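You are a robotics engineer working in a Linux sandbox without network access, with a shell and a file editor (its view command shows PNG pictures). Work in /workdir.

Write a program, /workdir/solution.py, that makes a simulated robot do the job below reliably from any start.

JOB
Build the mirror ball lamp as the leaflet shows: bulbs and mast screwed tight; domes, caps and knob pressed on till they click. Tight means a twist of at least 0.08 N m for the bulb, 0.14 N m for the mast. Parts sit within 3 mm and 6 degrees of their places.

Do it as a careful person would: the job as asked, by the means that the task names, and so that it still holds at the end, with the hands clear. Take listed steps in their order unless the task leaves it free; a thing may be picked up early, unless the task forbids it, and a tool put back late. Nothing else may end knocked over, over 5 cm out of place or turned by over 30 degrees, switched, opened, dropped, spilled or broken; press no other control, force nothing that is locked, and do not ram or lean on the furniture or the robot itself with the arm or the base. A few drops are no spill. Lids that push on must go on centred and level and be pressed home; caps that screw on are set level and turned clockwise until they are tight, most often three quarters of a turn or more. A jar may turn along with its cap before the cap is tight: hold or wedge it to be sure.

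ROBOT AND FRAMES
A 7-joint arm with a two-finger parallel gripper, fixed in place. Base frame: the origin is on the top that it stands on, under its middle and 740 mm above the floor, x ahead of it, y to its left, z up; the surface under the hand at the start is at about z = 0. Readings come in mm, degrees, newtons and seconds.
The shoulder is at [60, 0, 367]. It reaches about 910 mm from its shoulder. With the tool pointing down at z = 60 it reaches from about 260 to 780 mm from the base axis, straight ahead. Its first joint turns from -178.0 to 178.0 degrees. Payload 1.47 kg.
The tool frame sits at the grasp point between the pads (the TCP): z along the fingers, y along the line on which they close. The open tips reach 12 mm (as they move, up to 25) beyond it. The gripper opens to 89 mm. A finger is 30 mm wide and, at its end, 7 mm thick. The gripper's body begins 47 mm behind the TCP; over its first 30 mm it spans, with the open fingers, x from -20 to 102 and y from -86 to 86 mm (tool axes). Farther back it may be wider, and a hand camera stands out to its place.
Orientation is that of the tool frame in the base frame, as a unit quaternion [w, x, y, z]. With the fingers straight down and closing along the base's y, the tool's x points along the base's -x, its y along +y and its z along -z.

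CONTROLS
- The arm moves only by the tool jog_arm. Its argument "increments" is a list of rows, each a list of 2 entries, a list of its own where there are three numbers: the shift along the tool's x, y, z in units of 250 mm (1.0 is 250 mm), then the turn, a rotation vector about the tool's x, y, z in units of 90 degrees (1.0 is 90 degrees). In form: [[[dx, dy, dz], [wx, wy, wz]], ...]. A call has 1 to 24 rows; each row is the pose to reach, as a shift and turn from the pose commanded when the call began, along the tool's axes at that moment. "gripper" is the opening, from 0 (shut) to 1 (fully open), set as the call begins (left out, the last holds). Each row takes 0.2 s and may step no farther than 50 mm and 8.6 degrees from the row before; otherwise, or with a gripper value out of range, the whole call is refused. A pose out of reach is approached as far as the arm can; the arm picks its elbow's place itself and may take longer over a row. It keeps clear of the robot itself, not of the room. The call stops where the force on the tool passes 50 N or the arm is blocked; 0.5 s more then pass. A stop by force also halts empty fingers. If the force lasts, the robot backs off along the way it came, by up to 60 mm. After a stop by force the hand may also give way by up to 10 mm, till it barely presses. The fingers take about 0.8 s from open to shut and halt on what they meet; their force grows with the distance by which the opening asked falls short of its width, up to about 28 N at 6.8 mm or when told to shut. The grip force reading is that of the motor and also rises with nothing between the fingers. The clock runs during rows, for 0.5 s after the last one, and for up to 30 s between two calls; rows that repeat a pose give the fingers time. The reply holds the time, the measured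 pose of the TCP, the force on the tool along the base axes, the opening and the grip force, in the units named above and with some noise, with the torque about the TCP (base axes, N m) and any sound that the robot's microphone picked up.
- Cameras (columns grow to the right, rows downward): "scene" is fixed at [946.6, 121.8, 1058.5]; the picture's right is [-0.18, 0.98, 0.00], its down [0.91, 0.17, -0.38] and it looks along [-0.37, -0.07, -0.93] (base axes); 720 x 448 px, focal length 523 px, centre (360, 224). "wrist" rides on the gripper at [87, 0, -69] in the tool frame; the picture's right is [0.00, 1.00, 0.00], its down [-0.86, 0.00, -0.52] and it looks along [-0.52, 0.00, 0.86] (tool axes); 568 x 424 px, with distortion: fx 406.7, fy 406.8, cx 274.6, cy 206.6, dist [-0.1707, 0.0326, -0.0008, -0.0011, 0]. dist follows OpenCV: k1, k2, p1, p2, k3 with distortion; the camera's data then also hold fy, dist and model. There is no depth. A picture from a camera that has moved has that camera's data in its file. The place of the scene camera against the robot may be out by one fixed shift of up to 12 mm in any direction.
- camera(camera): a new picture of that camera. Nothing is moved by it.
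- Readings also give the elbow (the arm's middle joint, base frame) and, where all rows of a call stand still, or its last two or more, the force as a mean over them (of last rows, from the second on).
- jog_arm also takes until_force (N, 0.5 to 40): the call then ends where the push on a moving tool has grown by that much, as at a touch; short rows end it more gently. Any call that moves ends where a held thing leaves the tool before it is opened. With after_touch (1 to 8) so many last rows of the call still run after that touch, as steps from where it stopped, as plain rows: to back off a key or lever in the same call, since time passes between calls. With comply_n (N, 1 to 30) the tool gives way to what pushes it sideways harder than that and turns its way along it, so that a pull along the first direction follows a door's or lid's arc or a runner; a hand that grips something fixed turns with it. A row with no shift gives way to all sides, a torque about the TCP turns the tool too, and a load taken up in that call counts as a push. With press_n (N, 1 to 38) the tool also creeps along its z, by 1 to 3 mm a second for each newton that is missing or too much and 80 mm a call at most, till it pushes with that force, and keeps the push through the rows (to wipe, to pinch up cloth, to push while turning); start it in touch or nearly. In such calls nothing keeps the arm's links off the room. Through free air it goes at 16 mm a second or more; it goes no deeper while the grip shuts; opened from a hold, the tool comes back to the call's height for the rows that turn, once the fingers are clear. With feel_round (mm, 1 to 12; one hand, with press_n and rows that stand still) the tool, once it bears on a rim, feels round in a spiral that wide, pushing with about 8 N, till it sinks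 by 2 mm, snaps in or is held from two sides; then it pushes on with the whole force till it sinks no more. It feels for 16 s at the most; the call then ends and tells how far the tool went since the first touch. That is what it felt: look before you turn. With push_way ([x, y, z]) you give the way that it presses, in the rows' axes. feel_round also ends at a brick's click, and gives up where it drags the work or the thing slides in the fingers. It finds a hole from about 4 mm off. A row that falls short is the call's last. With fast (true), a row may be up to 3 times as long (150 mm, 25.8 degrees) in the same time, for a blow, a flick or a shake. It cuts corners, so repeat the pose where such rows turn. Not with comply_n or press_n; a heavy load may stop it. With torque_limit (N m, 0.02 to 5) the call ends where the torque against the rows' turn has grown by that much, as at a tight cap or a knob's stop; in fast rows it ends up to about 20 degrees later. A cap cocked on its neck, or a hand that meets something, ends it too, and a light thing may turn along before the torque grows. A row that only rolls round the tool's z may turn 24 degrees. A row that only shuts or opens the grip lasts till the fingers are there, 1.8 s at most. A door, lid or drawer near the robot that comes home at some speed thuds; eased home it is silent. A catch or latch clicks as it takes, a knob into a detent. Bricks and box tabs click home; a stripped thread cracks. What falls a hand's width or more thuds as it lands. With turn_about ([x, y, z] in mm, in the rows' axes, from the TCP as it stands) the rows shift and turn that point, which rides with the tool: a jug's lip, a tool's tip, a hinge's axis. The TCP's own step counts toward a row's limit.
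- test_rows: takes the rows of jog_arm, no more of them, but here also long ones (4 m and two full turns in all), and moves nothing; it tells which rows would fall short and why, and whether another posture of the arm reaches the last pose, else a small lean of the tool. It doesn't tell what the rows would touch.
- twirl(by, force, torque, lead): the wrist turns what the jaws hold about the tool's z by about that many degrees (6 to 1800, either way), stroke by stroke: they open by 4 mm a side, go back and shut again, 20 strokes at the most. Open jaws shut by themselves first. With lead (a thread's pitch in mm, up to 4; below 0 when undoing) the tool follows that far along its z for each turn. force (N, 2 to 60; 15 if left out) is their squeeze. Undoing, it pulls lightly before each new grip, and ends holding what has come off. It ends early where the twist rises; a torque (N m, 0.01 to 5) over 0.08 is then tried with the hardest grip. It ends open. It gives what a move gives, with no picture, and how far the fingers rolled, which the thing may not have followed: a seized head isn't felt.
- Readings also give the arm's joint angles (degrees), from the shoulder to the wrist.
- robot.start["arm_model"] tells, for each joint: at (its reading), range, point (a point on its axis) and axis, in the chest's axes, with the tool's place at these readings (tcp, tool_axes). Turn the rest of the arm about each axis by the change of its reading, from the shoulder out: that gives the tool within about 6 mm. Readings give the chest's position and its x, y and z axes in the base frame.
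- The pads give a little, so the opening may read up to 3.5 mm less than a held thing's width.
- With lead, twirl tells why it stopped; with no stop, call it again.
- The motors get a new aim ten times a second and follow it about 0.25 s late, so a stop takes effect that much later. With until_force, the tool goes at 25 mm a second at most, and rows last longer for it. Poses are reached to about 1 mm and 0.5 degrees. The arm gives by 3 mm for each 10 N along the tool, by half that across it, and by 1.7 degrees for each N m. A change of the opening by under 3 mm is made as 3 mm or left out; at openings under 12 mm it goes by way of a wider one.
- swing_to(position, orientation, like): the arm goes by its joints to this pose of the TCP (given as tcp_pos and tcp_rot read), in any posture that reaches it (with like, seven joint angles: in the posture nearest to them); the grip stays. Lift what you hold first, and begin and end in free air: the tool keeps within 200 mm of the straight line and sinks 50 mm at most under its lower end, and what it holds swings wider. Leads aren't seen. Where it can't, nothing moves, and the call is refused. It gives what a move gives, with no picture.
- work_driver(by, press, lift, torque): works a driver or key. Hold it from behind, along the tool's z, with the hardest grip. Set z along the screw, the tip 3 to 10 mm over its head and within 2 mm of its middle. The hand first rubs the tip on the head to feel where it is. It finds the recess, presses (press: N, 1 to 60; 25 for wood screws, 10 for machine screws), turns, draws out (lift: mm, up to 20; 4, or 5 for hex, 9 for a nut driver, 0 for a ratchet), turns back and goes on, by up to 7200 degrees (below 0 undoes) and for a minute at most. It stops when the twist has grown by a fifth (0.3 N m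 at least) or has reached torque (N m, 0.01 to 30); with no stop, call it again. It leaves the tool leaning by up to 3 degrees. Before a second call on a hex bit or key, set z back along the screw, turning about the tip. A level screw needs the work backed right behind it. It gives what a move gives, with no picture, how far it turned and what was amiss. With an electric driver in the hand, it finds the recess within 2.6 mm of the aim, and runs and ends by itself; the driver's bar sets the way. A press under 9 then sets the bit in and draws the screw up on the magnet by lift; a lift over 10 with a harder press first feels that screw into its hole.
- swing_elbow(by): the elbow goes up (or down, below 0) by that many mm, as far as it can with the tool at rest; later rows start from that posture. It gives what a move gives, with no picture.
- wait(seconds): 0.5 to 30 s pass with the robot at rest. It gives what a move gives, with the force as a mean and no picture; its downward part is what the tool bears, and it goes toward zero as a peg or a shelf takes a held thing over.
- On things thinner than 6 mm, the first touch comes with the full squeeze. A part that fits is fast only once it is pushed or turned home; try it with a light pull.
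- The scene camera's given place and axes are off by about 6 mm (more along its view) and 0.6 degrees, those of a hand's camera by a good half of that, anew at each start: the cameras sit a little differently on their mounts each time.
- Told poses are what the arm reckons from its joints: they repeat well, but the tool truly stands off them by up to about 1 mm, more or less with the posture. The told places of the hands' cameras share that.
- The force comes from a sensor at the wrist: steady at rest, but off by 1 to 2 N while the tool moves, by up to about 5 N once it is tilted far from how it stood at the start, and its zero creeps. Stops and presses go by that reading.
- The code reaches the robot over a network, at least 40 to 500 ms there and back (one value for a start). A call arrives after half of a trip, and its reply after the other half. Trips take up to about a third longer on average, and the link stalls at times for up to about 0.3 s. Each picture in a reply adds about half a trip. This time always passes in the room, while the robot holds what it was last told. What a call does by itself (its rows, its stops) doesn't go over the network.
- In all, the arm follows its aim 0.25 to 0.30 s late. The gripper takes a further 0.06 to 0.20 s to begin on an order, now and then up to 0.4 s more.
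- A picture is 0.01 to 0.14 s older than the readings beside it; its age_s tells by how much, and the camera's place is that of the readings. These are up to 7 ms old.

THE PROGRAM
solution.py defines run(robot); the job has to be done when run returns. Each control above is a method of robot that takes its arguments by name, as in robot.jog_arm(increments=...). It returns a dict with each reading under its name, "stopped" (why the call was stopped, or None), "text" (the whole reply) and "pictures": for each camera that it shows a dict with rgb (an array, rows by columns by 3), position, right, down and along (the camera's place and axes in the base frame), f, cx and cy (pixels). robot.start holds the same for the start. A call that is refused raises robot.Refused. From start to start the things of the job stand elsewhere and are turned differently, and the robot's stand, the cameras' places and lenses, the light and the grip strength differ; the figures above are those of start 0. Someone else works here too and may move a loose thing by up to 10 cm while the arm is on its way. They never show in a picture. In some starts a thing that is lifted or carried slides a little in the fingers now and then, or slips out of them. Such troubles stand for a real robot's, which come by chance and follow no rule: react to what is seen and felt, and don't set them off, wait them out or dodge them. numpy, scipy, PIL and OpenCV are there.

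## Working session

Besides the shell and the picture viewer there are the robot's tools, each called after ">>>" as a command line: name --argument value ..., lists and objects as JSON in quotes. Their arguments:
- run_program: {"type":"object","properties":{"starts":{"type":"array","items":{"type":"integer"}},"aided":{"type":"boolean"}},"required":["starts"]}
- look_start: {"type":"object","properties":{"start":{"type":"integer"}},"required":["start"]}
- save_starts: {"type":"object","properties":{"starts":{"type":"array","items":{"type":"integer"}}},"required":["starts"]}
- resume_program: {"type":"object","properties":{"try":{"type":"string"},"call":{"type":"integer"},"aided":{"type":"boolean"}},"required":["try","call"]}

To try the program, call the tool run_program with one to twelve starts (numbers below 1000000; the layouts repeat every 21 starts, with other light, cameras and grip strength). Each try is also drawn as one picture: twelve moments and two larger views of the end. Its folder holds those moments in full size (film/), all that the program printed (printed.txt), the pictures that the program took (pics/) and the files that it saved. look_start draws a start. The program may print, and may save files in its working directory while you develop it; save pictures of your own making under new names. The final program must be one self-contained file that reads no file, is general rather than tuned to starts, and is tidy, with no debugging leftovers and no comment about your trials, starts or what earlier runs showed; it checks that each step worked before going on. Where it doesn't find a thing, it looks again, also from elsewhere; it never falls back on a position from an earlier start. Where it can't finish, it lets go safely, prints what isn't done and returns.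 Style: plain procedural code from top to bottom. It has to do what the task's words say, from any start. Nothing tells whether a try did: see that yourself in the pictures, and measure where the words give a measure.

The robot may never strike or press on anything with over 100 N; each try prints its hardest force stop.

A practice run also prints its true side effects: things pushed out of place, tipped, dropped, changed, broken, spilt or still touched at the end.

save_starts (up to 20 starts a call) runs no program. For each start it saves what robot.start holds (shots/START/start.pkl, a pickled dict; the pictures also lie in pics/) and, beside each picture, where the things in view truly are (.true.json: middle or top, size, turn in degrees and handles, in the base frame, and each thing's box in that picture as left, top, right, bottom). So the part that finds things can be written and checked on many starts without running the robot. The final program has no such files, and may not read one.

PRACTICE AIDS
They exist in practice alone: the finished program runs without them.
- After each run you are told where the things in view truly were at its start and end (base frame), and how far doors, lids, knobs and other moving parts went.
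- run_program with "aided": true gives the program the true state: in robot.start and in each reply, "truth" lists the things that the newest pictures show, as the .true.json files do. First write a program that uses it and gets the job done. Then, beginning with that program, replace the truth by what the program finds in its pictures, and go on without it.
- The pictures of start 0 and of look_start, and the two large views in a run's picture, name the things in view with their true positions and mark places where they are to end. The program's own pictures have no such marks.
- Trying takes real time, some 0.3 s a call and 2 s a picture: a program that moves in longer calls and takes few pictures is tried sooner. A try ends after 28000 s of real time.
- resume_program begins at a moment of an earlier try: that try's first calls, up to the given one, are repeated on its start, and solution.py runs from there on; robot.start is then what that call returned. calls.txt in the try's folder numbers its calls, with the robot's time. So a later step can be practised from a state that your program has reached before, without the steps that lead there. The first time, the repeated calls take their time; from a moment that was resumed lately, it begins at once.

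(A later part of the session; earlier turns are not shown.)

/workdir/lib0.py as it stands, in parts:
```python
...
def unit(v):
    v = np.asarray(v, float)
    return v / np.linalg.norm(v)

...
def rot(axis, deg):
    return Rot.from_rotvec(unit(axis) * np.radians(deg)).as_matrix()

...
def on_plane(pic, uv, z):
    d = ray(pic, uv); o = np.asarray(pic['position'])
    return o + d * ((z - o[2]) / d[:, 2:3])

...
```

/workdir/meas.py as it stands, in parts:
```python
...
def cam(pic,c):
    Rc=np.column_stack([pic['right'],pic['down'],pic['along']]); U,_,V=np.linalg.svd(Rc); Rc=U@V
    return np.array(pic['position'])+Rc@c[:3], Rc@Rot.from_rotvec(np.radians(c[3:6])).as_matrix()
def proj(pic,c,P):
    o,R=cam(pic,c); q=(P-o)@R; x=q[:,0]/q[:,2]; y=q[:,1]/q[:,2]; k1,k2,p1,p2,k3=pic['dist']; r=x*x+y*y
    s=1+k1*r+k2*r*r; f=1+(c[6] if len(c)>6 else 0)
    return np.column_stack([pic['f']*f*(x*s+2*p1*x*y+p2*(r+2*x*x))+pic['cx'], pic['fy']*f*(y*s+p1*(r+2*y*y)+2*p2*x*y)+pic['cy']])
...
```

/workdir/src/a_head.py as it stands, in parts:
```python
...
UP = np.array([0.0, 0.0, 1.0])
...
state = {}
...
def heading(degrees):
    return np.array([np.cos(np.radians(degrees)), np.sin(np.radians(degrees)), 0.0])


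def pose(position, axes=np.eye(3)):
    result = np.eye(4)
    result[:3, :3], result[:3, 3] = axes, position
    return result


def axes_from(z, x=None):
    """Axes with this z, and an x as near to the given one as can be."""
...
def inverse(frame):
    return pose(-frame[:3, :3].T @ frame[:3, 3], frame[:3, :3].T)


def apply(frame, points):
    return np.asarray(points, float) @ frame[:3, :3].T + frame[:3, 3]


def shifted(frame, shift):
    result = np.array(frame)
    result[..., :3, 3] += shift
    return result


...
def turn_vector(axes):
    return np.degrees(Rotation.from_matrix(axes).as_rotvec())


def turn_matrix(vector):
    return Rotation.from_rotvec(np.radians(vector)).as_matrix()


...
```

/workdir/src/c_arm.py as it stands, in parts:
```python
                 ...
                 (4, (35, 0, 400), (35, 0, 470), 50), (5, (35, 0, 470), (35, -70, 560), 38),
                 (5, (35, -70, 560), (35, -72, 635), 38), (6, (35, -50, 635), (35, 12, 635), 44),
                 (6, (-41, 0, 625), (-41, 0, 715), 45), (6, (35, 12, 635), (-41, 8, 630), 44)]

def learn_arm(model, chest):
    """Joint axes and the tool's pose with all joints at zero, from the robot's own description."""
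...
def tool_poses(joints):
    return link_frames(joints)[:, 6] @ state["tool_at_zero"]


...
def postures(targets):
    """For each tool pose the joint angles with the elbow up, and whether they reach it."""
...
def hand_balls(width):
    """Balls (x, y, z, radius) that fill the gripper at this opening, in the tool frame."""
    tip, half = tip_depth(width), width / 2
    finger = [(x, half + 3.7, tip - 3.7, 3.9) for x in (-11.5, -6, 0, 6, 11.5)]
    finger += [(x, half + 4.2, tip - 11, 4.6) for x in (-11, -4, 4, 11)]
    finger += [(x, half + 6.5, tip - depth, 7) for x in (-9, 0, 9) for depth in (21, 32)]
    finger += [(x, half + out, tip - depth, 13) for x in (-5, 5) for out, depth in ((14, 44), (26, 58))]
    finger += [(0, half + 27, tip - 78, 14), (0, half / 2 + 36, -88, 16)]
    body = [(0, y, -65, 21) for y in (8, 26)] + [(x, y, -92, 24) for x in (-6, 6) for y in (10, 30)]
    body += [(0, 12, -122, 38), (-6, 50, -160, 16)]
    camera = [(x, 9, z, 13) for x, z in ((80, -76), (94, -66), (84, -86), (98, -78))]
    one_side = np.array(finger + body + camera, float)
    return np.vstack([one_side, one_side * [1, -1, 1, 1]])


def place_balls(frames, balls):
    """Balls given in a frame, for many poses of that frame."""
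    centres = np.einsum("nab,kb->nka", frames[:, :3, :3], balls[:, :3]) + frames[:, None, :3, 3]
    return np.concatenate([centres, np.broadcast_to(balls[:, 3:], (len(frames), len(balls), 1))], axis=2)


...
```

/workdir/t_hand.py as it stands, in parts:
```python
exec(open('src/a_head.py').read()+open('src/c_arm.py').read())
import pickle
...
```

View /workdir/tmp/o.png

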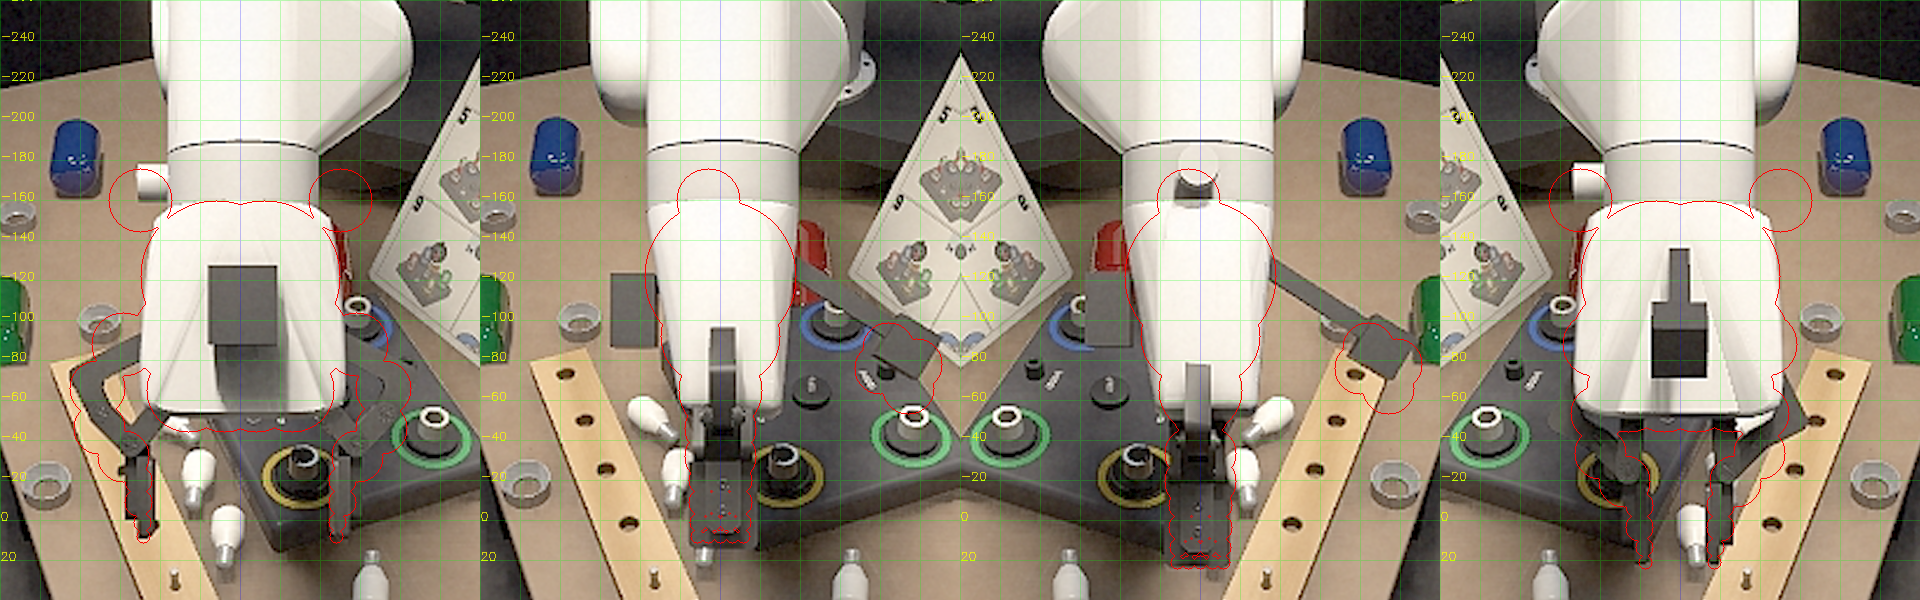

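```bash
cd /workdir; python3 - <<'E'
s=open('src/c_arm.py').read()
a=s.index('    finger += [(x, half + out, tip - depth, 13)');b=s.index('\n\n\ndef place_balls')
s=s[:a]+'''    finger += [(x, half + 9, tip - 47, 11) for x in (-5, 5)]
    finger += [(0, half + 22, tip - 60, 11), (0, half + 31, tip - 78, 12), (0, half / 2 + 38, -82, 12)]
    body = [(0, y, -68, 23) for y in (9, 30)] + [(x, y, -95, 25) for x in (-5, 5) for y in (10, 28)]
    body += [(0, 13, -127, 37), (0, 44, -166, 13)] + [(-44, 7, z, 14) for z in (-92, -112)]
    one_side = np.array(finger + body, float)
    camera = [(92, 0, -79, 20), (68, 0, -100, 11), (50, 0, -113, 11)]
    return np.vstack([one_side, one_side * [1, -1, 1, 1], camera])'''+s[b:]
s=s.replace("(6, (-41, 0, 625), (-41, 0, 715), 45)","(6, (-41, 0, 625), (-41, 0, 715), 42)").replace("(6, (35, -50, 635), (35, 12, 635), 44)","(6, (35, -50, 635), (35, 18, 635), 44)")
open('src/c_arm.py','w').write(s)
E
cat > src/b_parts.py <<'E'
# ---------------------------------------------------------------- the kit

# Each part's frame has its origin in the middle of its foot and z along its axis, pointing up in the finished lamp.
# outline: (radius, height) from foot to top; grip: the heights between which the fingers may take it.
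DOME = dict(outline=[(25.5, 0), (25.5, 61), (24.3, 68), (18.5, 73), (8, 75)], grip=(20, 60), count=1)
PARTS = {
    "fuse": dict(outline=[(3.1, 0), (3.1, 32)], grip=(0, 32), count=1, colour="grey"),
    "knob": dict(outline=[(10.5, 0), (10.5, 16.5), (9.5, 18)], grip=(0, 17), count=1, colour="grey"),
    "fuse cap": dict(outline=[(12, 0), (12, 26.5)], grip=(0, 26), count=1, colour="orange"),
    "reflector": dict(outline=[(19.4, 0), (19.4, 15)], grip=(0, 15), count=4, colour="grey", bore=(11.4, 2)),
    "bulb": dict(outline=[(4, 0), (6.6, 2.5), (6.6, 17), (13, 30), (13, 48), (9, 56), (3, 58)], grip=(30, 48),
                 count=4, colour="grey"),
    "mast": dict(outline=[(15, 0), (15, 22), (7, 22), (7, 47), (3, 47), (3, 163)], grip=(47, 163), count=1,
                 colour="grey"),
    "blue dome": dict(DOME, colour="blue"),
    "green dome": dict(DOME, colour="green"),
    "yellow dome": dict(DOME, colour="yellow"),
    "red dome": dict(DOME, colour="red"),
    "collar": dict(outline=[(16, 0), (16, 13)], grip=(0, 13), count=1, colour="yellow", bore=(3.5, 12)),
    "ball": dict(outline=[(12, 0), (20, 4), (31.5, 15), (37.5, 28), (38.5, 38), (37.5, 47), (31.5, 60), (20, 71),
                          (10, 75), (10, 90)], grip=(76, 90), count=1, colour="grey", bore=(3.5, 90)),
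    "top cap": dict(outline=[(8, 0), (8, 16), (7, 17.5)], grip=(0, 17), count=1, colour="purple"),
}

# Places on the lamp's base, in its own frame.
SOCKETS = {"blue": (-70, 55), "green": (70, 55), "yellow": (70, -55), "red": (-70, -55)}
HOLDER, SHAFT, STUD = (0, 68), (0, -68), (0, 0)
PLATE_TOP, SOCKET_TOP = 40.3, 64.5

# The wooden rack, in a frame under the fuse's hole.
RACK_HOLES = [(-58.0 * i, 0) for i in (1, 2, 3, 4)]
RACK_MIDDLE, RACK_HALF, RACK_TOP = -116.0, (141.0, 24.5), 18.0

# The leaflet leans back from its lower edge.
LEAFLET_HALF_WIDTH, LEAFLET_BACK, LEAFLET_TOP = 212.0, 205.0, 205.0


E
python3 - <<'E'
import pickle,numpy as np,cv2
from scipy.optimize import least_squares
from lib0 import *
np.set_printoptions(suppress=True,precision=1)
# leaflet corners by triangulation in wrist close-ups of run 004
import json,glob
fs=sorted(glob.glob('runs/004_start0/pics/*_wrist.json'))[1:]
c=np.load('tmp/cal0.npy')
import meas
def pic(i):
    p=json.load(open(fs[i])); o,R=meas.cam(p,c); p.update(position=o,right=R[:,0],down=R[:,1],along=R[:,2]); return p
inv=lambda x,y:(567-(x%852)/1.5,423-(y%636)/1.5)
print(on_plane(pic(9),[inv(259,446)],0),on_plane(pic(12),[inv(1415,1092)],0))
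cv2.imwrite('tmp/o.png',cv2.imread(fs[0][:-4]+'png'))
for s,uv in [(12,[(396,137),(549,256),(649,109),(457,1),(611,211)]),(17,[(1146-720,1039-896),(1308-720,1121-896),(1395-720,969-896),None,None]),(6,[(442,120),(583,252),(708,156),(522,0),None]),(3,[(880-720,697-448),(994-720,556-448),(909-720,449-448),(754-720,613-448),None])]:
    p=pickle.load(open(f'shots/{s}/start.pkl','rb'))['pictures']['scene']
    b=on_plane(p,uv[:2],0); u=unit(b[1]-b[0]); print(s,np.linalg.norm(b[1]-b[0]))
    for z in (190,200,210,220):
        print(z,[ ((on_plane(p,[uv[k]],z)[0]-b[j])@np.column_stack([u,[-u[1],u[0],0]])) for k,j in((2,1),(3,0)) if uv[k]])
E
```

```text
[[167.9 174.    0. ]] [[481.6 458.9   0. ]]
12 421.37628188823413
190 [array([-35.3, 248.1]), array([-94.7, 250.6])]
200 [array([-30.5, 234.1]), array([-82.6, 236.6])]
210 [array([-25.7, 220.1]), array([-70.5, 222.5])]
220 [array([-20.9, 206.1]), array([-58.4, 208.5])]
17 420.8147773396305
190 [array([-54. , 345.2])]
200 [array([-45.7, 319.6])]
210 [array([-37.4, 294.1])]
220 [array([-29. , 268.6])]
6 419.35282969668623
190 [array([ 13.7, 211.8]), array([-29.3, 217. ])]
200 [array([ 12.1, 203.2]), array([-25.4, 208.3])]
210 [array([ 10.6, 194.5]), array([-21.6, 199.6])]
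220 [array([  9. , 185.8]), array([-17.7, 190.9])]
3 424.9204346318524
190 [array([ 35.8, 214.1]), array([ -2.5, 215.3])]
200 [array([ 30.5, 205.4]), array([ -2.3, 206.6])]
210 [array([ 25.3, 196.8]), array([ -2.1, 198. ])]
220 [array([ 20.1, 188.2]), array([ -1.9, 189.3])]
```

```bash
cd /workdir; sed -i 's/LEAFLET_HALF_WIDTH, LEAFLET_BACK, LEAFLET_TOP = 212.0, 205.0, 205.0/LEAFLET_HALF_WIDTH, LEAFLET_BACK, LEAFLET_TOP = 211.0, 149.0, 259.0/' src/b_parts.py
python3 - <<'E'
import pickle,json,numpy as np,cv2
from lib0 import *
import meas
np.set_printoptions(suppress=True,precision=2,linewidth=200)
from collections import defaultdict
for camn in ('scene','wrist'):
  D=defaultdict(list);T=[]
  for s in range(40):
    p=pickle.load(open(f'shots/{s}/start.pkl','rb'))['pictures'][camn]; p.setdefault('dist',[0]*5); p.setdefault('fy',p['f'])
    g=np.log(cv2.GaussianBlur(p['rgb'].astype(np.float32),(0,0),.8)+4); F=np.dstack([g[...,0]-g[...,1],g[...,2]-g[...,1],g.mean(2)])
    ok=(F[...,2]>3.8)&(F[...,2]<5.3)&(F[...,0]-F[...,1]>.22)
    H,a,b=np.histogram2d(F[ok][:,0],F[ok][:,1],bins=60,range=[[-.3,.9],[-.9,.3]]); i,j=np.unravel_index(cv2.GaussianBlur(H,(0,0),1.5).argmax(),H.shape)
    near=ok&(np.hypot(F[...,0]-a[i]-.01,F[...,1]-b[j]-.01)<.1); t=np.median(F[near],0); T.append(np.r_[t,np.percentile(F[near][:,:2],[5,95],axis=0).T.ravel()-np.repeat(t[:2],2)])
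    def add(n,P):
        u=meas.proj(p,np.zeros(6),np.array([P],float))[0].round().astype(int)
        if 3<u[0]<F.shape[1]-3 and 3<u[1]<F.shape[0]-3: D[n].append(F[u[1],u[0]]-t)
    for th in json.load(open(f'shots/{s}/pics/000_{camn}.true.json'))['things']:
        if 'box' not in th: continue
        c=np.array(th['centre'])
        if th['name']=='lamp base':
            if camn=='wrist':
              for n,xy in {"blue": (-70, 55), "green": (70, 55), "yellow": (70, -55), "red": (-70, -55)}.items():
                for k in range(8): add('ring '+n,c*[1,1,0]+rot([0,0,1],th['yaw'])@[xy[0]+28*np.cos(k*.78),xy[1]+28*np.sin(k*.78),40])
            add('plate',c*[1,1,0]+rot([0,0,1],th['yaw'])@[45,0,40])
        elif th['name']=='fuse': add('rack',c*[1,1,0]+rot([0,0,1],th['yaw'])@[-90,0,18])
        elif th['name']=='collar': add('collar',c+[9,0,6])
        else: add(th['name'],c)
  print(camn,'table',np.percentile(T,[0,50,100],axis=0))
  for k,v in sorted(D.items()): print(f'{k:12s}',len(v),*np.percentile(v,[15,50,85],axis=0).T)
E
```

```text
scene table [[ 0.08 -0.27  4.39 -0.04  0.01 -0.07  0.01]
 [ 0.19 -0.2   4.65 -0.04  0.02 -0.03  0.04]
 [ 0.26 -0.14  4.83 -0.01  0.03 -0.03  0.05]]
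blue dome    39 [-1.24 -1.05 -0.32] [0.67 1.19 1.24] [-1.26 -1.02 -0.37]
bulb         160 [-0.18 -0.17 -0.08] [0.08 0.15 0.18] [-0.08  0.64  0.83]
collar       40 [-0.02  0.02  0.04] [-0.53 -0.43 -0.07] [-0.08  0.17  0.48]
fuse cap     11 [0.04 0.33 0.39] [-0.46 -0.37 -0.03] [-0.1   0.14  0.25]
green dome   38 [-1.97 -1.33 -0.53] [-0.77 -0.67 -0.16] [-1.39 -1.25 -0.53]
mirror ball  40 [-0.2  -0.19 -0.18] [0.19 0.21 0.23] [-0.27  0.1   0.29]
plate        40 [-0.18 -0.18 -0.17] [0.21 0.22 0.25] [-0.24 -0.11  0.  ]
rack         5 [0.03 0.04 0.04] [-0.2  -0.19 -0.17] [0.14 0.26 0.28]
red dome     37 [0.46 1.45 1.69] [-0.    0.08  0.17] [-1.48 -1.28 -0.52]
reflector    158 [-0.15 -0.06 -0.03] [0.03 0.08 0.17] [-0.32 -0.11  0.05]
speed knob   1 [-0.01 -0.01 -0.01] [0.01 0.01 0.01] [-0.11 -0.11 -0.11]
yellow dome  40 [0.14 0.2  0.22] [-2.53 -1.68 -0.73] [-0.98 -0.71 -0.26]
wrist table [[ 0.11 -0.26  4.48 -0.06  0.01 -0.08  0.02]
 [ 0.2  -0.2   4.71 -0.04  0.03 -0.04  0.05]
 [ 0.26 -0.13  5.23 -0.02  0.04 -0.02  0.07]]
blue dome    7 [-1.31 -1.1  -0.4 ] [0.76 1.16 1.28] [-1.32 -1.12 -0.61]
bulb         99 [-0.19 -0.17 -0.15] [0.14 0.17 0.19] [0.45 0.66 0.8 ]
collar       26 [0.03 0.05 0.07] [-0.6  -0.54 -0.27] [-0.16  0.    0.09]
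fuse cap     4 [0.25 0.54 0.56] [-0.98 -0.85 -0.23] [-1.74 -0.99 -0.83]
green dome   4 [-1.51 -1.01 -0.75] [-0.62 -0.47 -0.44] [-1.42 -1.27 -1.14]
mirror ball  21 [-0.21 -0.19 -0.18] [0.2  0.22 0.25] [-0.37  0.06  0.27]
plate        30 [-0.19 -0.17 -0.16] [0.2  0.22 0.24] [-0.32 -0.21  0.14]
rack         29 [0.03 0.04 0.06] [-0.24 -0.19 -0.16] [0.16 0.21 0.29]
red dome     9 [1.4  1.68 1.86] [-0.01  0.07  0.13] [-1.65 -1.56 -1.29]
reflector    57 [-0.06 -0.03 -0.01] [0.02 0.04 0.07] [-0.43 -0.15 -0.05]
ring blue    181 [-0.5  -0.34 -0.19] [0.26 0.58 0.71] [-0.19  0.1   0.32]
ring green   208 [-0.93 -0.6  -0.21] [-0.34 -0.13  0.14] [-0.31  0.02  0.38]
ring red     230 [-0.04  0.34  0.61] [0.12 0.16 0.2 ] [-0.24  0.01  0.27]
ring yellow  237 [-0.15 -0.1  -0.05] [-0.61 -0.29  0.11] [-0.34  0.26  0.45]
speed knob   1 [-0.16 -0.16 -0.16] [0.18 0.18 0.18] [0.24 0.24 0.24]
yellow dome  23 [-0.02  0.2   0.21] [-2.76 -2.08  0.12] [-1.54 -1.03 -0.4 ]
```

```bash
cd /workdir; python3 - <<'E'
s=open('src/b_parts.py').read()
s=s.replace('''# outline: (radius, height) from foot to top; grip: the heights between which the fingers may take it.''','''# outline: (radius, height) from foot to top; grip: the heights between which the fingers may take it;
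# mouth: radius of the opening in its foot; bore: (radius, height) of a hole that shows from above.''')
s=s.replace('grip=(20, 60), count=1)','grip=(20, 60), count=1, mouth=23.5)')
s=s.replace('''(9.5, 18)], grip=(0, 17), count=1, colour="grey")''','''(9.5, 18)], grip=(0, 17), count=1, colour="grey", mouth=3.6)''')
s=s.replace('''count=1, colour="orange")''','''count=1, colour="orange", mouth=8.6)''')
s=s.replace('''colour="grey", bore=(11.4, 2))''','''colour="grey", mouth=11.4,
                      bore=(11.4, 2))''')
s=s.replace('''colour="yellow", bore=(3.5, 12))''','''colour="yellow", mouth=3.5, bore=(3.5, 12))''')
s=s.replace('''colour="grey", bore=(3.5, 90))''','''colour="grey", mouth=3.5, bore=(3.5, 90))''')
s=s.replace('''count=1, colour="purple")''','''count=1, colour="purple", mouth=3.6)''')
s+='''def length_of(kind):
    return PARTS[kind]["outline"][-1][1]


def radius_of(kind, height=None):
    """The part's radius at these heights (0 beyond its ends), or its largest."""
    radii, heights = np.array(PARTS[kind]["outline"], float).T
    return radii.max() if height is None else np.interp(height, heights + 1e-3 * np.arange(len(radii)), radii, 0, 0)


def middle_of(kind, frame):
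    return apply(frame, [0, 0, length_of(kind) / 2])


def resting_pose(kind, spot, rise, yaw):
    """The part on the table with its middle over spot, its axis pointing to yaw and rising by that angle."""
    up, along = np.sin(np.radians(rise)), np.cos(np.radians(rise))
    axis = heading(yaw) * along + UP * up
    outline = np.array(PARTS[kind]["outline"][2 if kind == "bulb" and 0 < rise < 45 else 0:], float)
    foot = np.array([spot[0], spot[1], 0.0]) - axis * [1, 1, 0] * length_of(kind) / 2
    return pose(foot + UP * (outline[:, 0] * along - outline[:, 1] * up).max(), axes_from(axis))


def resting_rises(kind, fallen):
    """The slopes of the axis at which a part is laid out, or may come to rest after a fall."""
    if kind == "bulb":
        return [-2, 22]
    if kind == "mast":
        return [-4.8, 90] if fallen else [-4.8]
    if kind == "fuse":
        return [0]
    if not fallen:
        return [90, 0] if "dome" in kind else [90]
    return [90, 0] if kind == "collar" else [90, 0, -25] if kind == "ball" else [90, 0, -90]


'''
open('src/b_parts.py','w').write(s)
E
cat > src/d_pictures.py <<'E'
# ---------------------------------------------------------------- pictures

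TABLE_TINT = np.array([0.19, -0.20])
# Hue (degrees in the plane of log red/green and log blue/green), its spread, and the least saturation.
HUES = {"red": (-3, 28, 0.25), "orange": (-48, 17, 0.5), "yellow": (-82, 17, 0.36), "green": (-145, 40, 0.18),
        "blue": (120, 32, 0.24), "purple": (62, 28, 0.3), "wood": (-60, 14, 0.34)}


def ramp(value, low, high):
    return np.clip((value - low) / (high - low), 0, 1)


def told_camera(picture):
    axes = np.column_stack([picture["right"], picture["down"], picture["along"]])
    return pose(picture["position"], Rotation.from_matrix(axes).as_matrix())


def log_tints(picture):
    """Per pixel: log brightness, log red/green and log blue/green."""
    logs = np.log(cv2.GaussianBlur(picture["rgb"].astype(np.float32), (0, 0), 0.8) + 4)
    return np.dstack([logs.mean(axis=2), logs[..., 0] - logs[..., 1], logs[..., 2] - logs[..., 1]])


def colour_cast(pictures):
    """How far a camera's colours are off, judged by the table, which is the commonest warm colour."""
    tints = np.vstack([log_tints(picture)[::2, ::2].reshape(-1, 3) for picture in pictures])
    warm = tints[(tints[:, 0] > 3.8) & (tints[:, 0] < 5.35) & (tints[:, 1] - tints[:, 2] > 0.22), 1:]
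    counts, reds, blues = np.histogram2d(*warm.T, bins=60, range=[[-0.3, 0.9], [-0.9, 0.3]])
    i, j = np.unravel_index(cv2.GaussianBlur(counts, (0, 0), 1.5).argmax(), counts.shape)
    return np.median(warm[np.hypot(warm[:, 0] - reds[i], warm[:, 1] - blues[j]) < 0.1], axis=0) - TABLE_TINT


def make_view(picture, camera, balls):
    """A picture made ready for matching. Pixels that the given balls (the robot) cover are marked as hidden."""
    view = dict(camera=camera, told=told_camera(picture), rgb=picture["rgb"], dist=picture.get("dist", np.zeros(5)),
                lens=np.array([[picture["f"], 0, picture["cx"]], [0, picture.get("fy", picture["f"]), picture["cy"]],
                               [0, 0, 1.0]]))
    view["pose"] = view["told"] @ state["mount_error"][camera]
    light, red, blue = np.moveaxis(log_tints(picture) - np.r_[0, state["cast"][camera]].astype(np.float32), 2, 0)
    hue, saturation = np.degrees(np.arctan2(blue, red)), np.hypot(red, blue)
    warmth = (red * TABLE_TINT[0] + blue * TABLE_TINT[1]) / (TABLE_TINT @ TABLE_TINT)
    colours = {name: ramp(np.abs((hue - middle + 180) % 360 - 180), spread * 1.2, spread * 0.7)
               * ramp(saturation, least * 0.7, least * 1.2) * ramp(light, 2.2, 2.8)
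               for name, (middle, spread, least) in HUES.items()}
    colours["grey"] = ramp(warmth, 0.75, 0.4) * ramp(saturation, 0.45, 0.3) * ramp(light, 2.9, 3.5)
    colours["table"] = ramp(np.hypot(red - TABLE_TINT[0], blue - TABLE_TINT[1]), 0.16, 0.1) * ramp(light, 3.0, 3.4)
    colours["paper"] = ramp(warmth, 1.0, 0.75) * ramp(saturation, 0.4, 0.3) * ramp(light, 4.1, 4.6)
    view["colours"] = colours

    logs = np.log(cv2.GaussianBlur(picture["rgb"].astype(np.float32), (0, 0), 0.7) + 40)
    view["shades"] = logs @ np.array([[0.33, 0.34, 0.33], [1.0, -1.0, 0], [0.45, 0.45, -0.9]], np.float32).T
    dx, dy = (cv2.Sobel(view["shades"], cv2.CV_32F, *order, scale=1 / 8) for order in ((1, 0), (0, 1)))
    xx, xy, yy = (cv2.GaussianBlur((a * b).sum(axis=2), (0, 0), 0.9) for a, b in ((dx, dx), (dx, dy), (dy, dy)))
    view["noise"] = np.sqrt(np.median((xx + yy)[light > 3.8])) if (light > 3.8).any() else 0.01
    view["grain"] = np.dstack([xx - yy, 2 * xy]) / (xx + yy + 0.02 ** 2 + (2 * view["noise"]) ** 2)[..., None]
    view["hidden"] = cover(view, balls)
    return view


def project(view, points):
    """Pixels of these points. Those behind the camera or far off to its side land outside the picture."""
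    local = (np.asarray(points, float) - view["pose"][:3, 3]) @ view["pose"][:3, :3]
    depth = np.maximum(local[..., 2], 1e-3)
    x, y = local[..., 0] / depth, local[..., 1] / depth
    k1, k2, p1, p2, k3 = view["dist"]
    square = np.minimum(x * x + y * y, 2.0)
    radial = 1 + square * (k1 + square * (k2 + square * k3))
    bent = np.stack([x * radial + 2 * p1 * x * y + p2 * (square + 2 * x * x),
                     y * radial + 2 * p2 * x * y + p1 * (square + 2 * y * y)], axis=-1)
    return np.clip(bent * view["lens"].diagonal()[:2] + view["lens"][:2, 2], -5000, 5000)


def pixel_size(view, point):
    return np.linalg.norm(point - view["pose"][:3, 3], axis=-1) / view["lens"][0, 0]


def cover(view, balls):
    """The mask of the pixels that these balls cover."""
    mask = np.zeros(view["rgb"].shape[:2], np.uint8)
    depths = (balls[:, :3] - view["pose"][:3, 3]) @ view["pose"][:3, 2]
    for pixel, radius, depth in zip(project(view, balls[:, :3]), balls[:, 3], depths):
        if depth > 3 * radius:
            cv2.circle(mask, (round(pixel[0]), round(pixel[1])), round(radius * view["lens"][0, 0] / depth + 2), 1, -1)
    return mask.astype(bool)


def sample(image, pixels):
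    """The nearest pixels' values; those of the border outside the picture."""
    pixels = np.rint(pixels).astype(int)
    return image[np.clip(pixels[..., 1], 0, image.shape[0] - 1), np.clip(pixels[..., 0], 0, image.shape[1] - 1)]


def shown(view, pixels, hidden=None):
    height, width = view["rgb"].shape[:2]
    inside = (pixels[..., 0] > 2) & (pixels[..., 0] < width - 3) & (pixels[..., 1] > 2) & (pixels[..., 1] < height - 3)
    return inside & ~sample(view["hidden"] if hidden is None else hidden, pixels)


# ---------------------------------------------------------------- what things look like

def circle(middle, radius, count):
    angles = np.arange(count) * 2 * np.pi / count
    spokes = np.column_stack([np.cos(angles), np.sin(angles), np.zeros(count)])
    return np.asarray(middle, float) + radius * spokes, np.cross(UP, spokes)


def polygon(corners, spacing):
    points, tangents = [], []
    for a, b in zip(np.array(corners, float), np.roll(corners, -1, axis=0)):
        count = int(np.linalg.norm(b - a) / spacing)
        points.append(a + (np.arange(count)[:, None] + 0.5) / count * (b - a))
        tangents.append(np.tile(unit(b - a), (count, 1)))
    return np.vstack(points), np.vstack(tangents)


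def part_edges(kind, eye, spacing):
    """The edges that a part shows to an eye, in its own frame: points, tangents and points just inside."""
    part = PARTS[kind]
    profile = np.array([(0, 0)] + part["outline"] + [(0, length_of(kind))], float)
    steps = np.diff(profile, axis=0)
    normals = unit(steps[:, ::-1] * [1, -1])
    distance, bearing = max(np.hypot(eye[0], eye[1]), 1e-6), np.arctan2(eye[1], eye[0])
    rows = []  # radius, height, angle, tangent (outward, round, up), normal (outward, up)
    for i, (radius, height) in enumerate(profile[1:-1]):
        before, after = normals[i], normals[i + 1]
        if before[0] * after[1] - before[1] * after[0] > 0:
            count = int(2 * np.pi * radius / spacing) + 1
            angles = np.arange(count) * 2 * np.pi / count
            faces = [n[0] * (distance * np.cos(angles) - radius) + n[1] * (eye[2] - height) > 0 for n in (before, after)]
            keep = faces[0] | faces[1] if before @ after < 0.5 else faces[0] ^ faces[1]
            rows += [(radius, height, angle, 0, 1, 0, *unit(before + after)) for angle in angles[keep]]
    for start, step, normal in zip(profile, steps, normals):
        if normal[0] > 0.2:
            cosine = (start[0] - normal[1] * (eye[2] - start[1]) / normal[0]) / distance
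            count = round(np.hypot(*step) / spacing) if abs(cosine) < 1 else 0
            rows += [(*(start + step * (k + 0.5) / count), side * np.arccos(cosine), -normal[1], 0, normal[0], *normal)
                     for k in range(count) for side in (-1, 1)]
    radius, height, angle, t_out, t_round, t_up, n_out, n_up = np.array(rows).T[..., None]
    spokes = np.hstack([np.cos(angle + bearing), np.sin(angle + bearing), 0 * angle])
    points, tangents = radius * spokes + height * UP, t_out * spokes + t_round * np.cross(UP, spokes) + t_up * UP
    inner = points - (0.22 * radius + 1) * (n_out * spokes + n_up * UP)
    path = points[:, None] + unit(eye - points)[:, None] * np.array([2, 4, 7, 11, 16, 23, 32, 45])[:, None]
    keep = (np.hypot(path[..., 0], path[..., 1]) > radius_of(kind, path[..., 2]) - 0.8).all(axis=1)
    points, tangents = points[keep], tangents[keep]
    hole = (part.get("mouth"), 0) if eye[2] < 0 else part.get("bore") if eye[2] > length_of(kind) else None
    if hole and hole[0]:
        rim, rim_tangents = circle([0, 0, hole[1]], hole[0], int(2 * np.pi * hole[0] / spacing) + 4)
        top = rim + (eye - rim) * (length_of(kind) - hole[1]) / (eye[2] - hole[1]) * (hole[1] > 0)
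        keep = np.hypot(top[:, 0], top[:, 1]) < radius_of(kind) - 1
        points, tangents = np.vstack([points, rim[keep]]), np.vstack([tangents, rim_tangents[keep]])
    return points, tangents, inner


def edges_of(kind, frame, view, spacing):
    """In the base frame: edge points, their tangents, and points that should have the thing's colour."""
    if kind == "lamp":
        lines = [circle((x, y, height), radius, int(6.3 * radius / spacing)) for x, y in SOCKETS.values()
                 for radius, height in state["lamp_circles"]]
        inner = np.zeros((0, 3))
    elif kind == "rack":
        corners = np.array([(-1, -1), (1, -1), (1, 1), (-1, 1)]) * RACK_HALF + [RACK_MIDDLE, 0]
        lines = [polygon(np.c_[corners, [RACK_TOP] * 4], spacing * 2)]
        lines += [circle((x, y, RACK_TOP), 7.6, int(60 / spacing)) for x, y in RACK_HOLES]
        inner = (lines[0][0] - [RACK_MIDDLE, 0, 0]) * [0.95, 0.7, 1] + [RACK_MIDDLE, 0, 0]
    elif kind == "leaflet":
        half, middle = LEAFLET_HALF_WIDTH, np.array([0, LEAFLET_BACK, LEAFLET_TOP]) / 2
        lines = [polygon([(-half, 0, 0), (half, 0, 0), (half, *middle[1:] * 2), (-half, *middle[1:] * 2)], spacing * 3)]
        inner = (lines[0][0] - middle) * 0.96 + middle
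    else:
        points, tangents, inner = part_edges(kind, apply(inverse(frame), view["pose"][:3, 3]), spacing)
        lines = [(points, tangents)]
    points, tangents = (np.vstack(column) for column in zip(*lines))
    return apply(frame, points), tangents @ frame[:3, :3].T, apply(frame, inner)


def colour_map(view, kind):
    return view["colours"][PARTS[kind]["colour"] if kind in PARTS else "wood" if kind == "rack" else "paper"]


def edge_pixels(view, points, tangents):
    pixels = project(view, points)
    along = unit(project(view, points + 0.3 * tangents) - pixels)
    return pixels, np.column_stack([along[:, 1], -along[:, 0]])


def doubled(normals):
    """Directions with their angles doubled, as the grain map holds them."""
    return np.column_stack([normals[:, 0] ** 2 - normals[:, 1] ** 2, 2 * normals[:, 0] * normals[:, 1]])


def likeness(view, kind, frame, hidden=None):
    """How well the picture shows this thing there: (edges, colour, share of it in view), each up to 1."""
    points, tangents, inner = edges_of(kind, frame, view, 1.5)
    pixels, normals = edge_pixels(view, points, tangents)
    seen = shown(view, pixels, hidden)
    if seen.sum() < 8:
        return 0.0, 0.0, 0.0
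    edges = (sample(view["grain"], pixels[seen]) * doubled(normals[seen])).sum(axis=1).mean()
    inner = project(view, inner)
    inner = inner[shown(view, inner, hidden)]
    return edges, sample(colour_map(view, kind), inner).mean() if len(inner) else 1.0, seen.mean()


# ---------------------------------------------------------------- fitting a pose to the edges

def edge_offsets(view, points, tangents, reach, hidden=None):
    """For the visible points: the point, its normal in the picture, the pixels to the nearest clear edge, a weight."""
    pixels, normals = edge_pixels(view, points, tangents)
    seen = shown(view, pixels, hidden)
    points, pixels, normals = points[seen], pixels[seen], normals[seen]
    if not len(points):
        return points, normals, np.zeros(0), np.zeros(0)
    steps = np.arange(-reach - 1.5, reach + 1.6, 0.25)
    lines = (pixels[:, None] + normals[:, None] * steps[:, None]).astype(np.float32)
    shades = cv2.remap(view["shades"], lines[..., 0], lines[..., 1], cv2.INTER_LINEAR, borderMode=cv2.BORDER_REPLICATE)
    slope, steps = np.linalg.norm(shades[:, 4:] - shades[:, :-4], axis=2), steps[2:-2]
    peaks = (slope >= np.roll(slope, 1, axis=1)) & (slope >= np.roll(slope, -1, axis=1)) & (np.abs(steps) <= reach)
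    best = (np.sqrt(slope) * peaks * np.exp(-0.5 * (steps / reach) ** 2)).argmax(axis=1)
    strength = (slope * peaks)[np.arange(len(best)), best]
    share = np.clip(slope - 0.7 * strength[:, None], 0, None) * (np.abs(steps - steps[best, None]) < 1.1)
    offsets = (share * steps).sum(axis=1) / (share.sum(axis=1) + 1e-9)
    facing = ramp((sample(view["grain"], pixels + normals * offsets[:, None]) * doubled(normals)).sum(axis=1), 0, 0.6)
    return points, normals, offsets, facing * ramp(strength, 1.5 * view["noise"], 1.5 * view["noise"] + 0.04)


def nudged(frame, twist):
    """The frame shifted (mm) and turned (degrees) in its own axes."""
    return frame @ pose(twist[:3], turn_matrix(twist[3:]))


def edge_motion(view, points, normals, frame):
    """The pixels by which the edge points move along their normals for each unit of a twist in this frame."""
    axes = frame[:3, :3].T[:, None]
    moves = np.concatenate([axes + 0 * points, np.radians(np.cross(axes, points - frame[:3, 3]))])
    return ((project(view, points + 0.1 * moves) - project(view, points)) * normals).sum(axis=2).T / 0.1


def robust_step(motion, offsets, weights, reach, moved, spread):
    """The change of the unknowns that brings the model onto the edges, held back by how far they may stray."""
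    step, prior = np.zeros(len(spread)), np.diag(1 / np.square(spread))
    for scale in (reach, reach / 2, reach / 3, reach / 4):
        trust = weights / (1 + ((offsets - motion @ step) / scale) ** 2) ** 2 * 0.5
        step = np.linalg.solve(motion.T @ (motion * trust[:, None]) + prior,
                               motion.T @ (offsets * trust) - prior @ moved)
    return step


def fit_pose(views, kind, frame, spread, pivot=None, reach=4, masks=None):
    """The pose near frame that fits the pictures. spread: how far it may stray, in the axes of pivot."""
    if pivot is None:
        pivot = pose(middle_of(kind, frame) if kind in PARTS else frame[:3, 3])
    local, moved = inverse(pivot) @ frame, np.zeros(6)
    for reach in (reach, 0.7 * reach + 0.6, 0.4 * reach + 1.2, 2, 2):
        rows = []
        for view, hidden in zip(views, masks or [None] * len(views)):
            edges = edges_of(kind, frame, view, 1.5)[:2]
            points, normals, offsets, weights = edge_offsets(view, *edges, reach, hidden)
            rows.append((edge_motion(view, points, normals, shifted(pivot, pivot[:3, :3] @ moved[:3])), offsets, weights))
        moved += robust_step(*(np.concatenate(column) for column in zip(*rows)), reach, moved, spread)
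        frame = nudged(pivot, moved) @ local
    return frame


def calibrate(camera, views, things, spread):
    """Corrects the camera's place on its mount. The things (kind, pose, spread) are fitted along with it."""
    frames = [frame for _, frame, _ in things]
    spread = np.concatenate([spread] + [loose for _, _, loose in things])
    mount, moved = state["mount_error"][camera], np.zeros(len(spread))
    for reach in (7, 6, 5, 4, 3, 3, 2, 2, 2):
        rows = []
        for view in views:
            for i, (kind, _, _) in enumerate(things):
                points, normals, offsets, weights = edge_offsets(view, *edges_of(kind, frames[i], view, 2)[:2], reach)
                motion = np.zeros((len(points), len(spread)))
                motion[:, :6] = -edge_motion(view, points, normals, view["pose"])
                motion[:, 6 * i + 6:6 * i + 12] = edge_motion(view, points, normals, frames[i])
                rows.append((motion, offsets, weights))
        moved += robust_step(*(np.concatenate(column) for column in zip(*rows)), reach, moved, spread)
        frames = [nudged(frame, moved[6 * i + 6:6 * i + 12]) for i, (_, frame, _) in enumerate(things)]
        state["mount_error"][camera] = nudged(mount, moved[:6])
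        for view in views:
            view["pose"] = view["told"] @ state["mount_error"][camera]
    return frames


E
cat > src/f_motion.py <<'E'
# ---------------------------------------------------------------- moving

FULL_OPENING = 89.0


def note(reply):
    """Keeps the readings of a reply."""
    w, x, y, z = reply["tcp_rot"]
    state.update(tool=pose(reply["tcp_pos"], Rotation.from_quat([x, y, z, w]).as_matrix()),
                 joints=np.array(reply["joint angles"], float), width=reply["width"],
                 force=np.array(reply["ft_force"], float), torque=np.array(reply["ft_torque"], float))
    dbg_reply(reply)  # DBG
    return reply


def rows_through(poses, step=40.0, step_turn=8.0):
    """Rows for jog_arm that lead from the tool's pose through these poses."""
    rows, before = [], np.eye(4)
    for after in inverse(state["tool"]) @ np.array(poses):
        twist = turn_vector(before[:3, :3].T @ after[:3, :3])
        count = int(max(np.linalg.norm(after[:3, 3] - before[:3, 3]) / step, np.linalg.norm(twist) / step_turn)) + 1
        for share in np.arange(1, count + 1) / count:
            shift = before[:3, 3] + share * (after[:3, 3] - before[:3, 3])
            rows.append([(shift / 250).tolist(), (turn_vector(before[:3, :3] @ turn_matrix(share * twist)) / 90).tolist()])
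        before = after
    return rows


def jog(robot, target, step=40.0, hold=0, **options):
    """A straight move of the tool. hold: so many more rows stand still at the end."""
    while True:
        rows = rows_through([target], step)
        rows += rows[-1:] * hold
        reply = note(robot.jog_arm(increments=rows[:24], **options))
        if len(rows) <= 24 or reply["stopped"]:
            return reply


def set_opening(robot, width):
    return note(robot.jog_arm(increments=[[[0, 0, 0], [0, 0, 0]]], gripper=float(np.clip(width / FULL_OPENING, 0, 1))))


def swing(robot, joints, target=None):
    target = tool_poses(joints[None])[0] if target is None else target
    x, y, z, w = Rotation.from_matrix(target[:3, :3]).as_quat().tolist()
    return note(robot.swing_to(position=target[:3, 3].tolist(), orientation=[w, x, y, z], like=joints.tolist()))


E
cat > src/z_dbg.py <<'E'
import pickle, time, os
DBG = dict(log=[], t0=time.time(), clock=0, verbose=False, n=0)
def dbg(*a):
    print(f"[{DBG['clock']:6.1f}]", *[np.round(x, 2).tolist() if isinstance(x, (np.ndarray, float, np.floating)) else x for x in a], flush=True)
def dbg_reply(reply):
    DBG['clock'] = reply['clock']
    extra = {k: v for k, v in reply.items() if k not in ('text', 'clock', 'tcp_pos', 'tcp_rot', 'ft_force', 'ft_torque', 'width', 'grasp_force', 'joint angles', 'elbow', "joints allow a turn about the tool's z of", 'chest position', 'chest axes', 'truth', 'pictures', 'arm_model') and v is not None}
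    if extra or DBG['verbose']:
        dbg('   .', reply['tcp_pos'], 'F', reply['ft_force'], 'T', reply['ft_torque'], 'w', reply['width'], 'g', reply['grasp_force'], extra)
def dbg_save(name='log.pkl'):
    pickle.dump(DBG['log'], open(name, 'wb'))
E
cat > exp.py <<'E'
def run(robot):
    learn_arm(robot.start['arm_model'], np.array(robot.start['chest position']))
    note(robot.start)
    sc = robot.start['pictures']['scene']
    state['mount_error'] = dict(scene=np.eye(4), wrist=np.eye(4))
    state['cast'] = dict(scene=colour_cast([sc]))
    mount = inverse(state['tool']) @ told_camera(robot.start['pictures']['wrist'])
    v = make_view(sc, 'scene', np.zeros((0, 4)))
    G = np.array([(x, y, 0) for x in range(-300, 1000, 20) for y in range(-950, 950, 20)], float)
    G = G[(sample(v['colours']['table'], project(v, G)) > .5) & shown(v, project(v, G)) & (np.hypot(G[:, 0], G[:, 1]) < 900) & (np.hypot(G[:, 0], G[:, 1]) > 200)]
    mid = np.degrees(np.arctan2(*np.median(G, 0)[1::-1]))
    L = DBG['log']
    L.append(robot.start)
    jog(robot, shifted(state['tool'], [0, 0, 400 - state['tool'][2, 3]]))
    for r, b, lean in ((330, -50, 0), (330, 0, 0), (330, 50, 0), (680, 30, 12), (680, 0, 12), (680, -30, 12)):
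        h = heading(mid + b)
        along = -UP * np.cos(np.radians(lean)) + h * np.sin(np.radians(lean))
        T = pose(h * r - along * 440, axes_from(along, np.cross(-h, along))) @ inverse(mount)
        q, ok = postures(T[None])
        print(ok, q.round(), T[:3, 3].round())
        if not ok[0]: continue
        rep = swing(robot, q[0], T)
        L.append((rep, robot.camera(camera='wrist')['pictures']['wrist']))
    L.append((rep, robot.camera(camera='scene')['pictures']['scene']))
    dbg_save()
    DBG['verbose'] = True
    for i in range(8):
        note(robot.jog_arm(increments=[[[0, 0.3 / 250, 0], [0, 0, 0]]]))
    for i in range(8):
        note(robot.jog_arm(increments=[[[0, -0.3 / 250, 0], [0, 0, 0]]]))
    for i in range(4):
        note(robot.jog_arm(increments=[[[0, 0, 0], [0, 0, 0]]]))
E
cat src/a_head.py src/b_parts.py src/c_arm.py src/d_pictures.py src/f_motion.py src/z_dbg.py exp.py > solution.py
```

```text
(no output)
```

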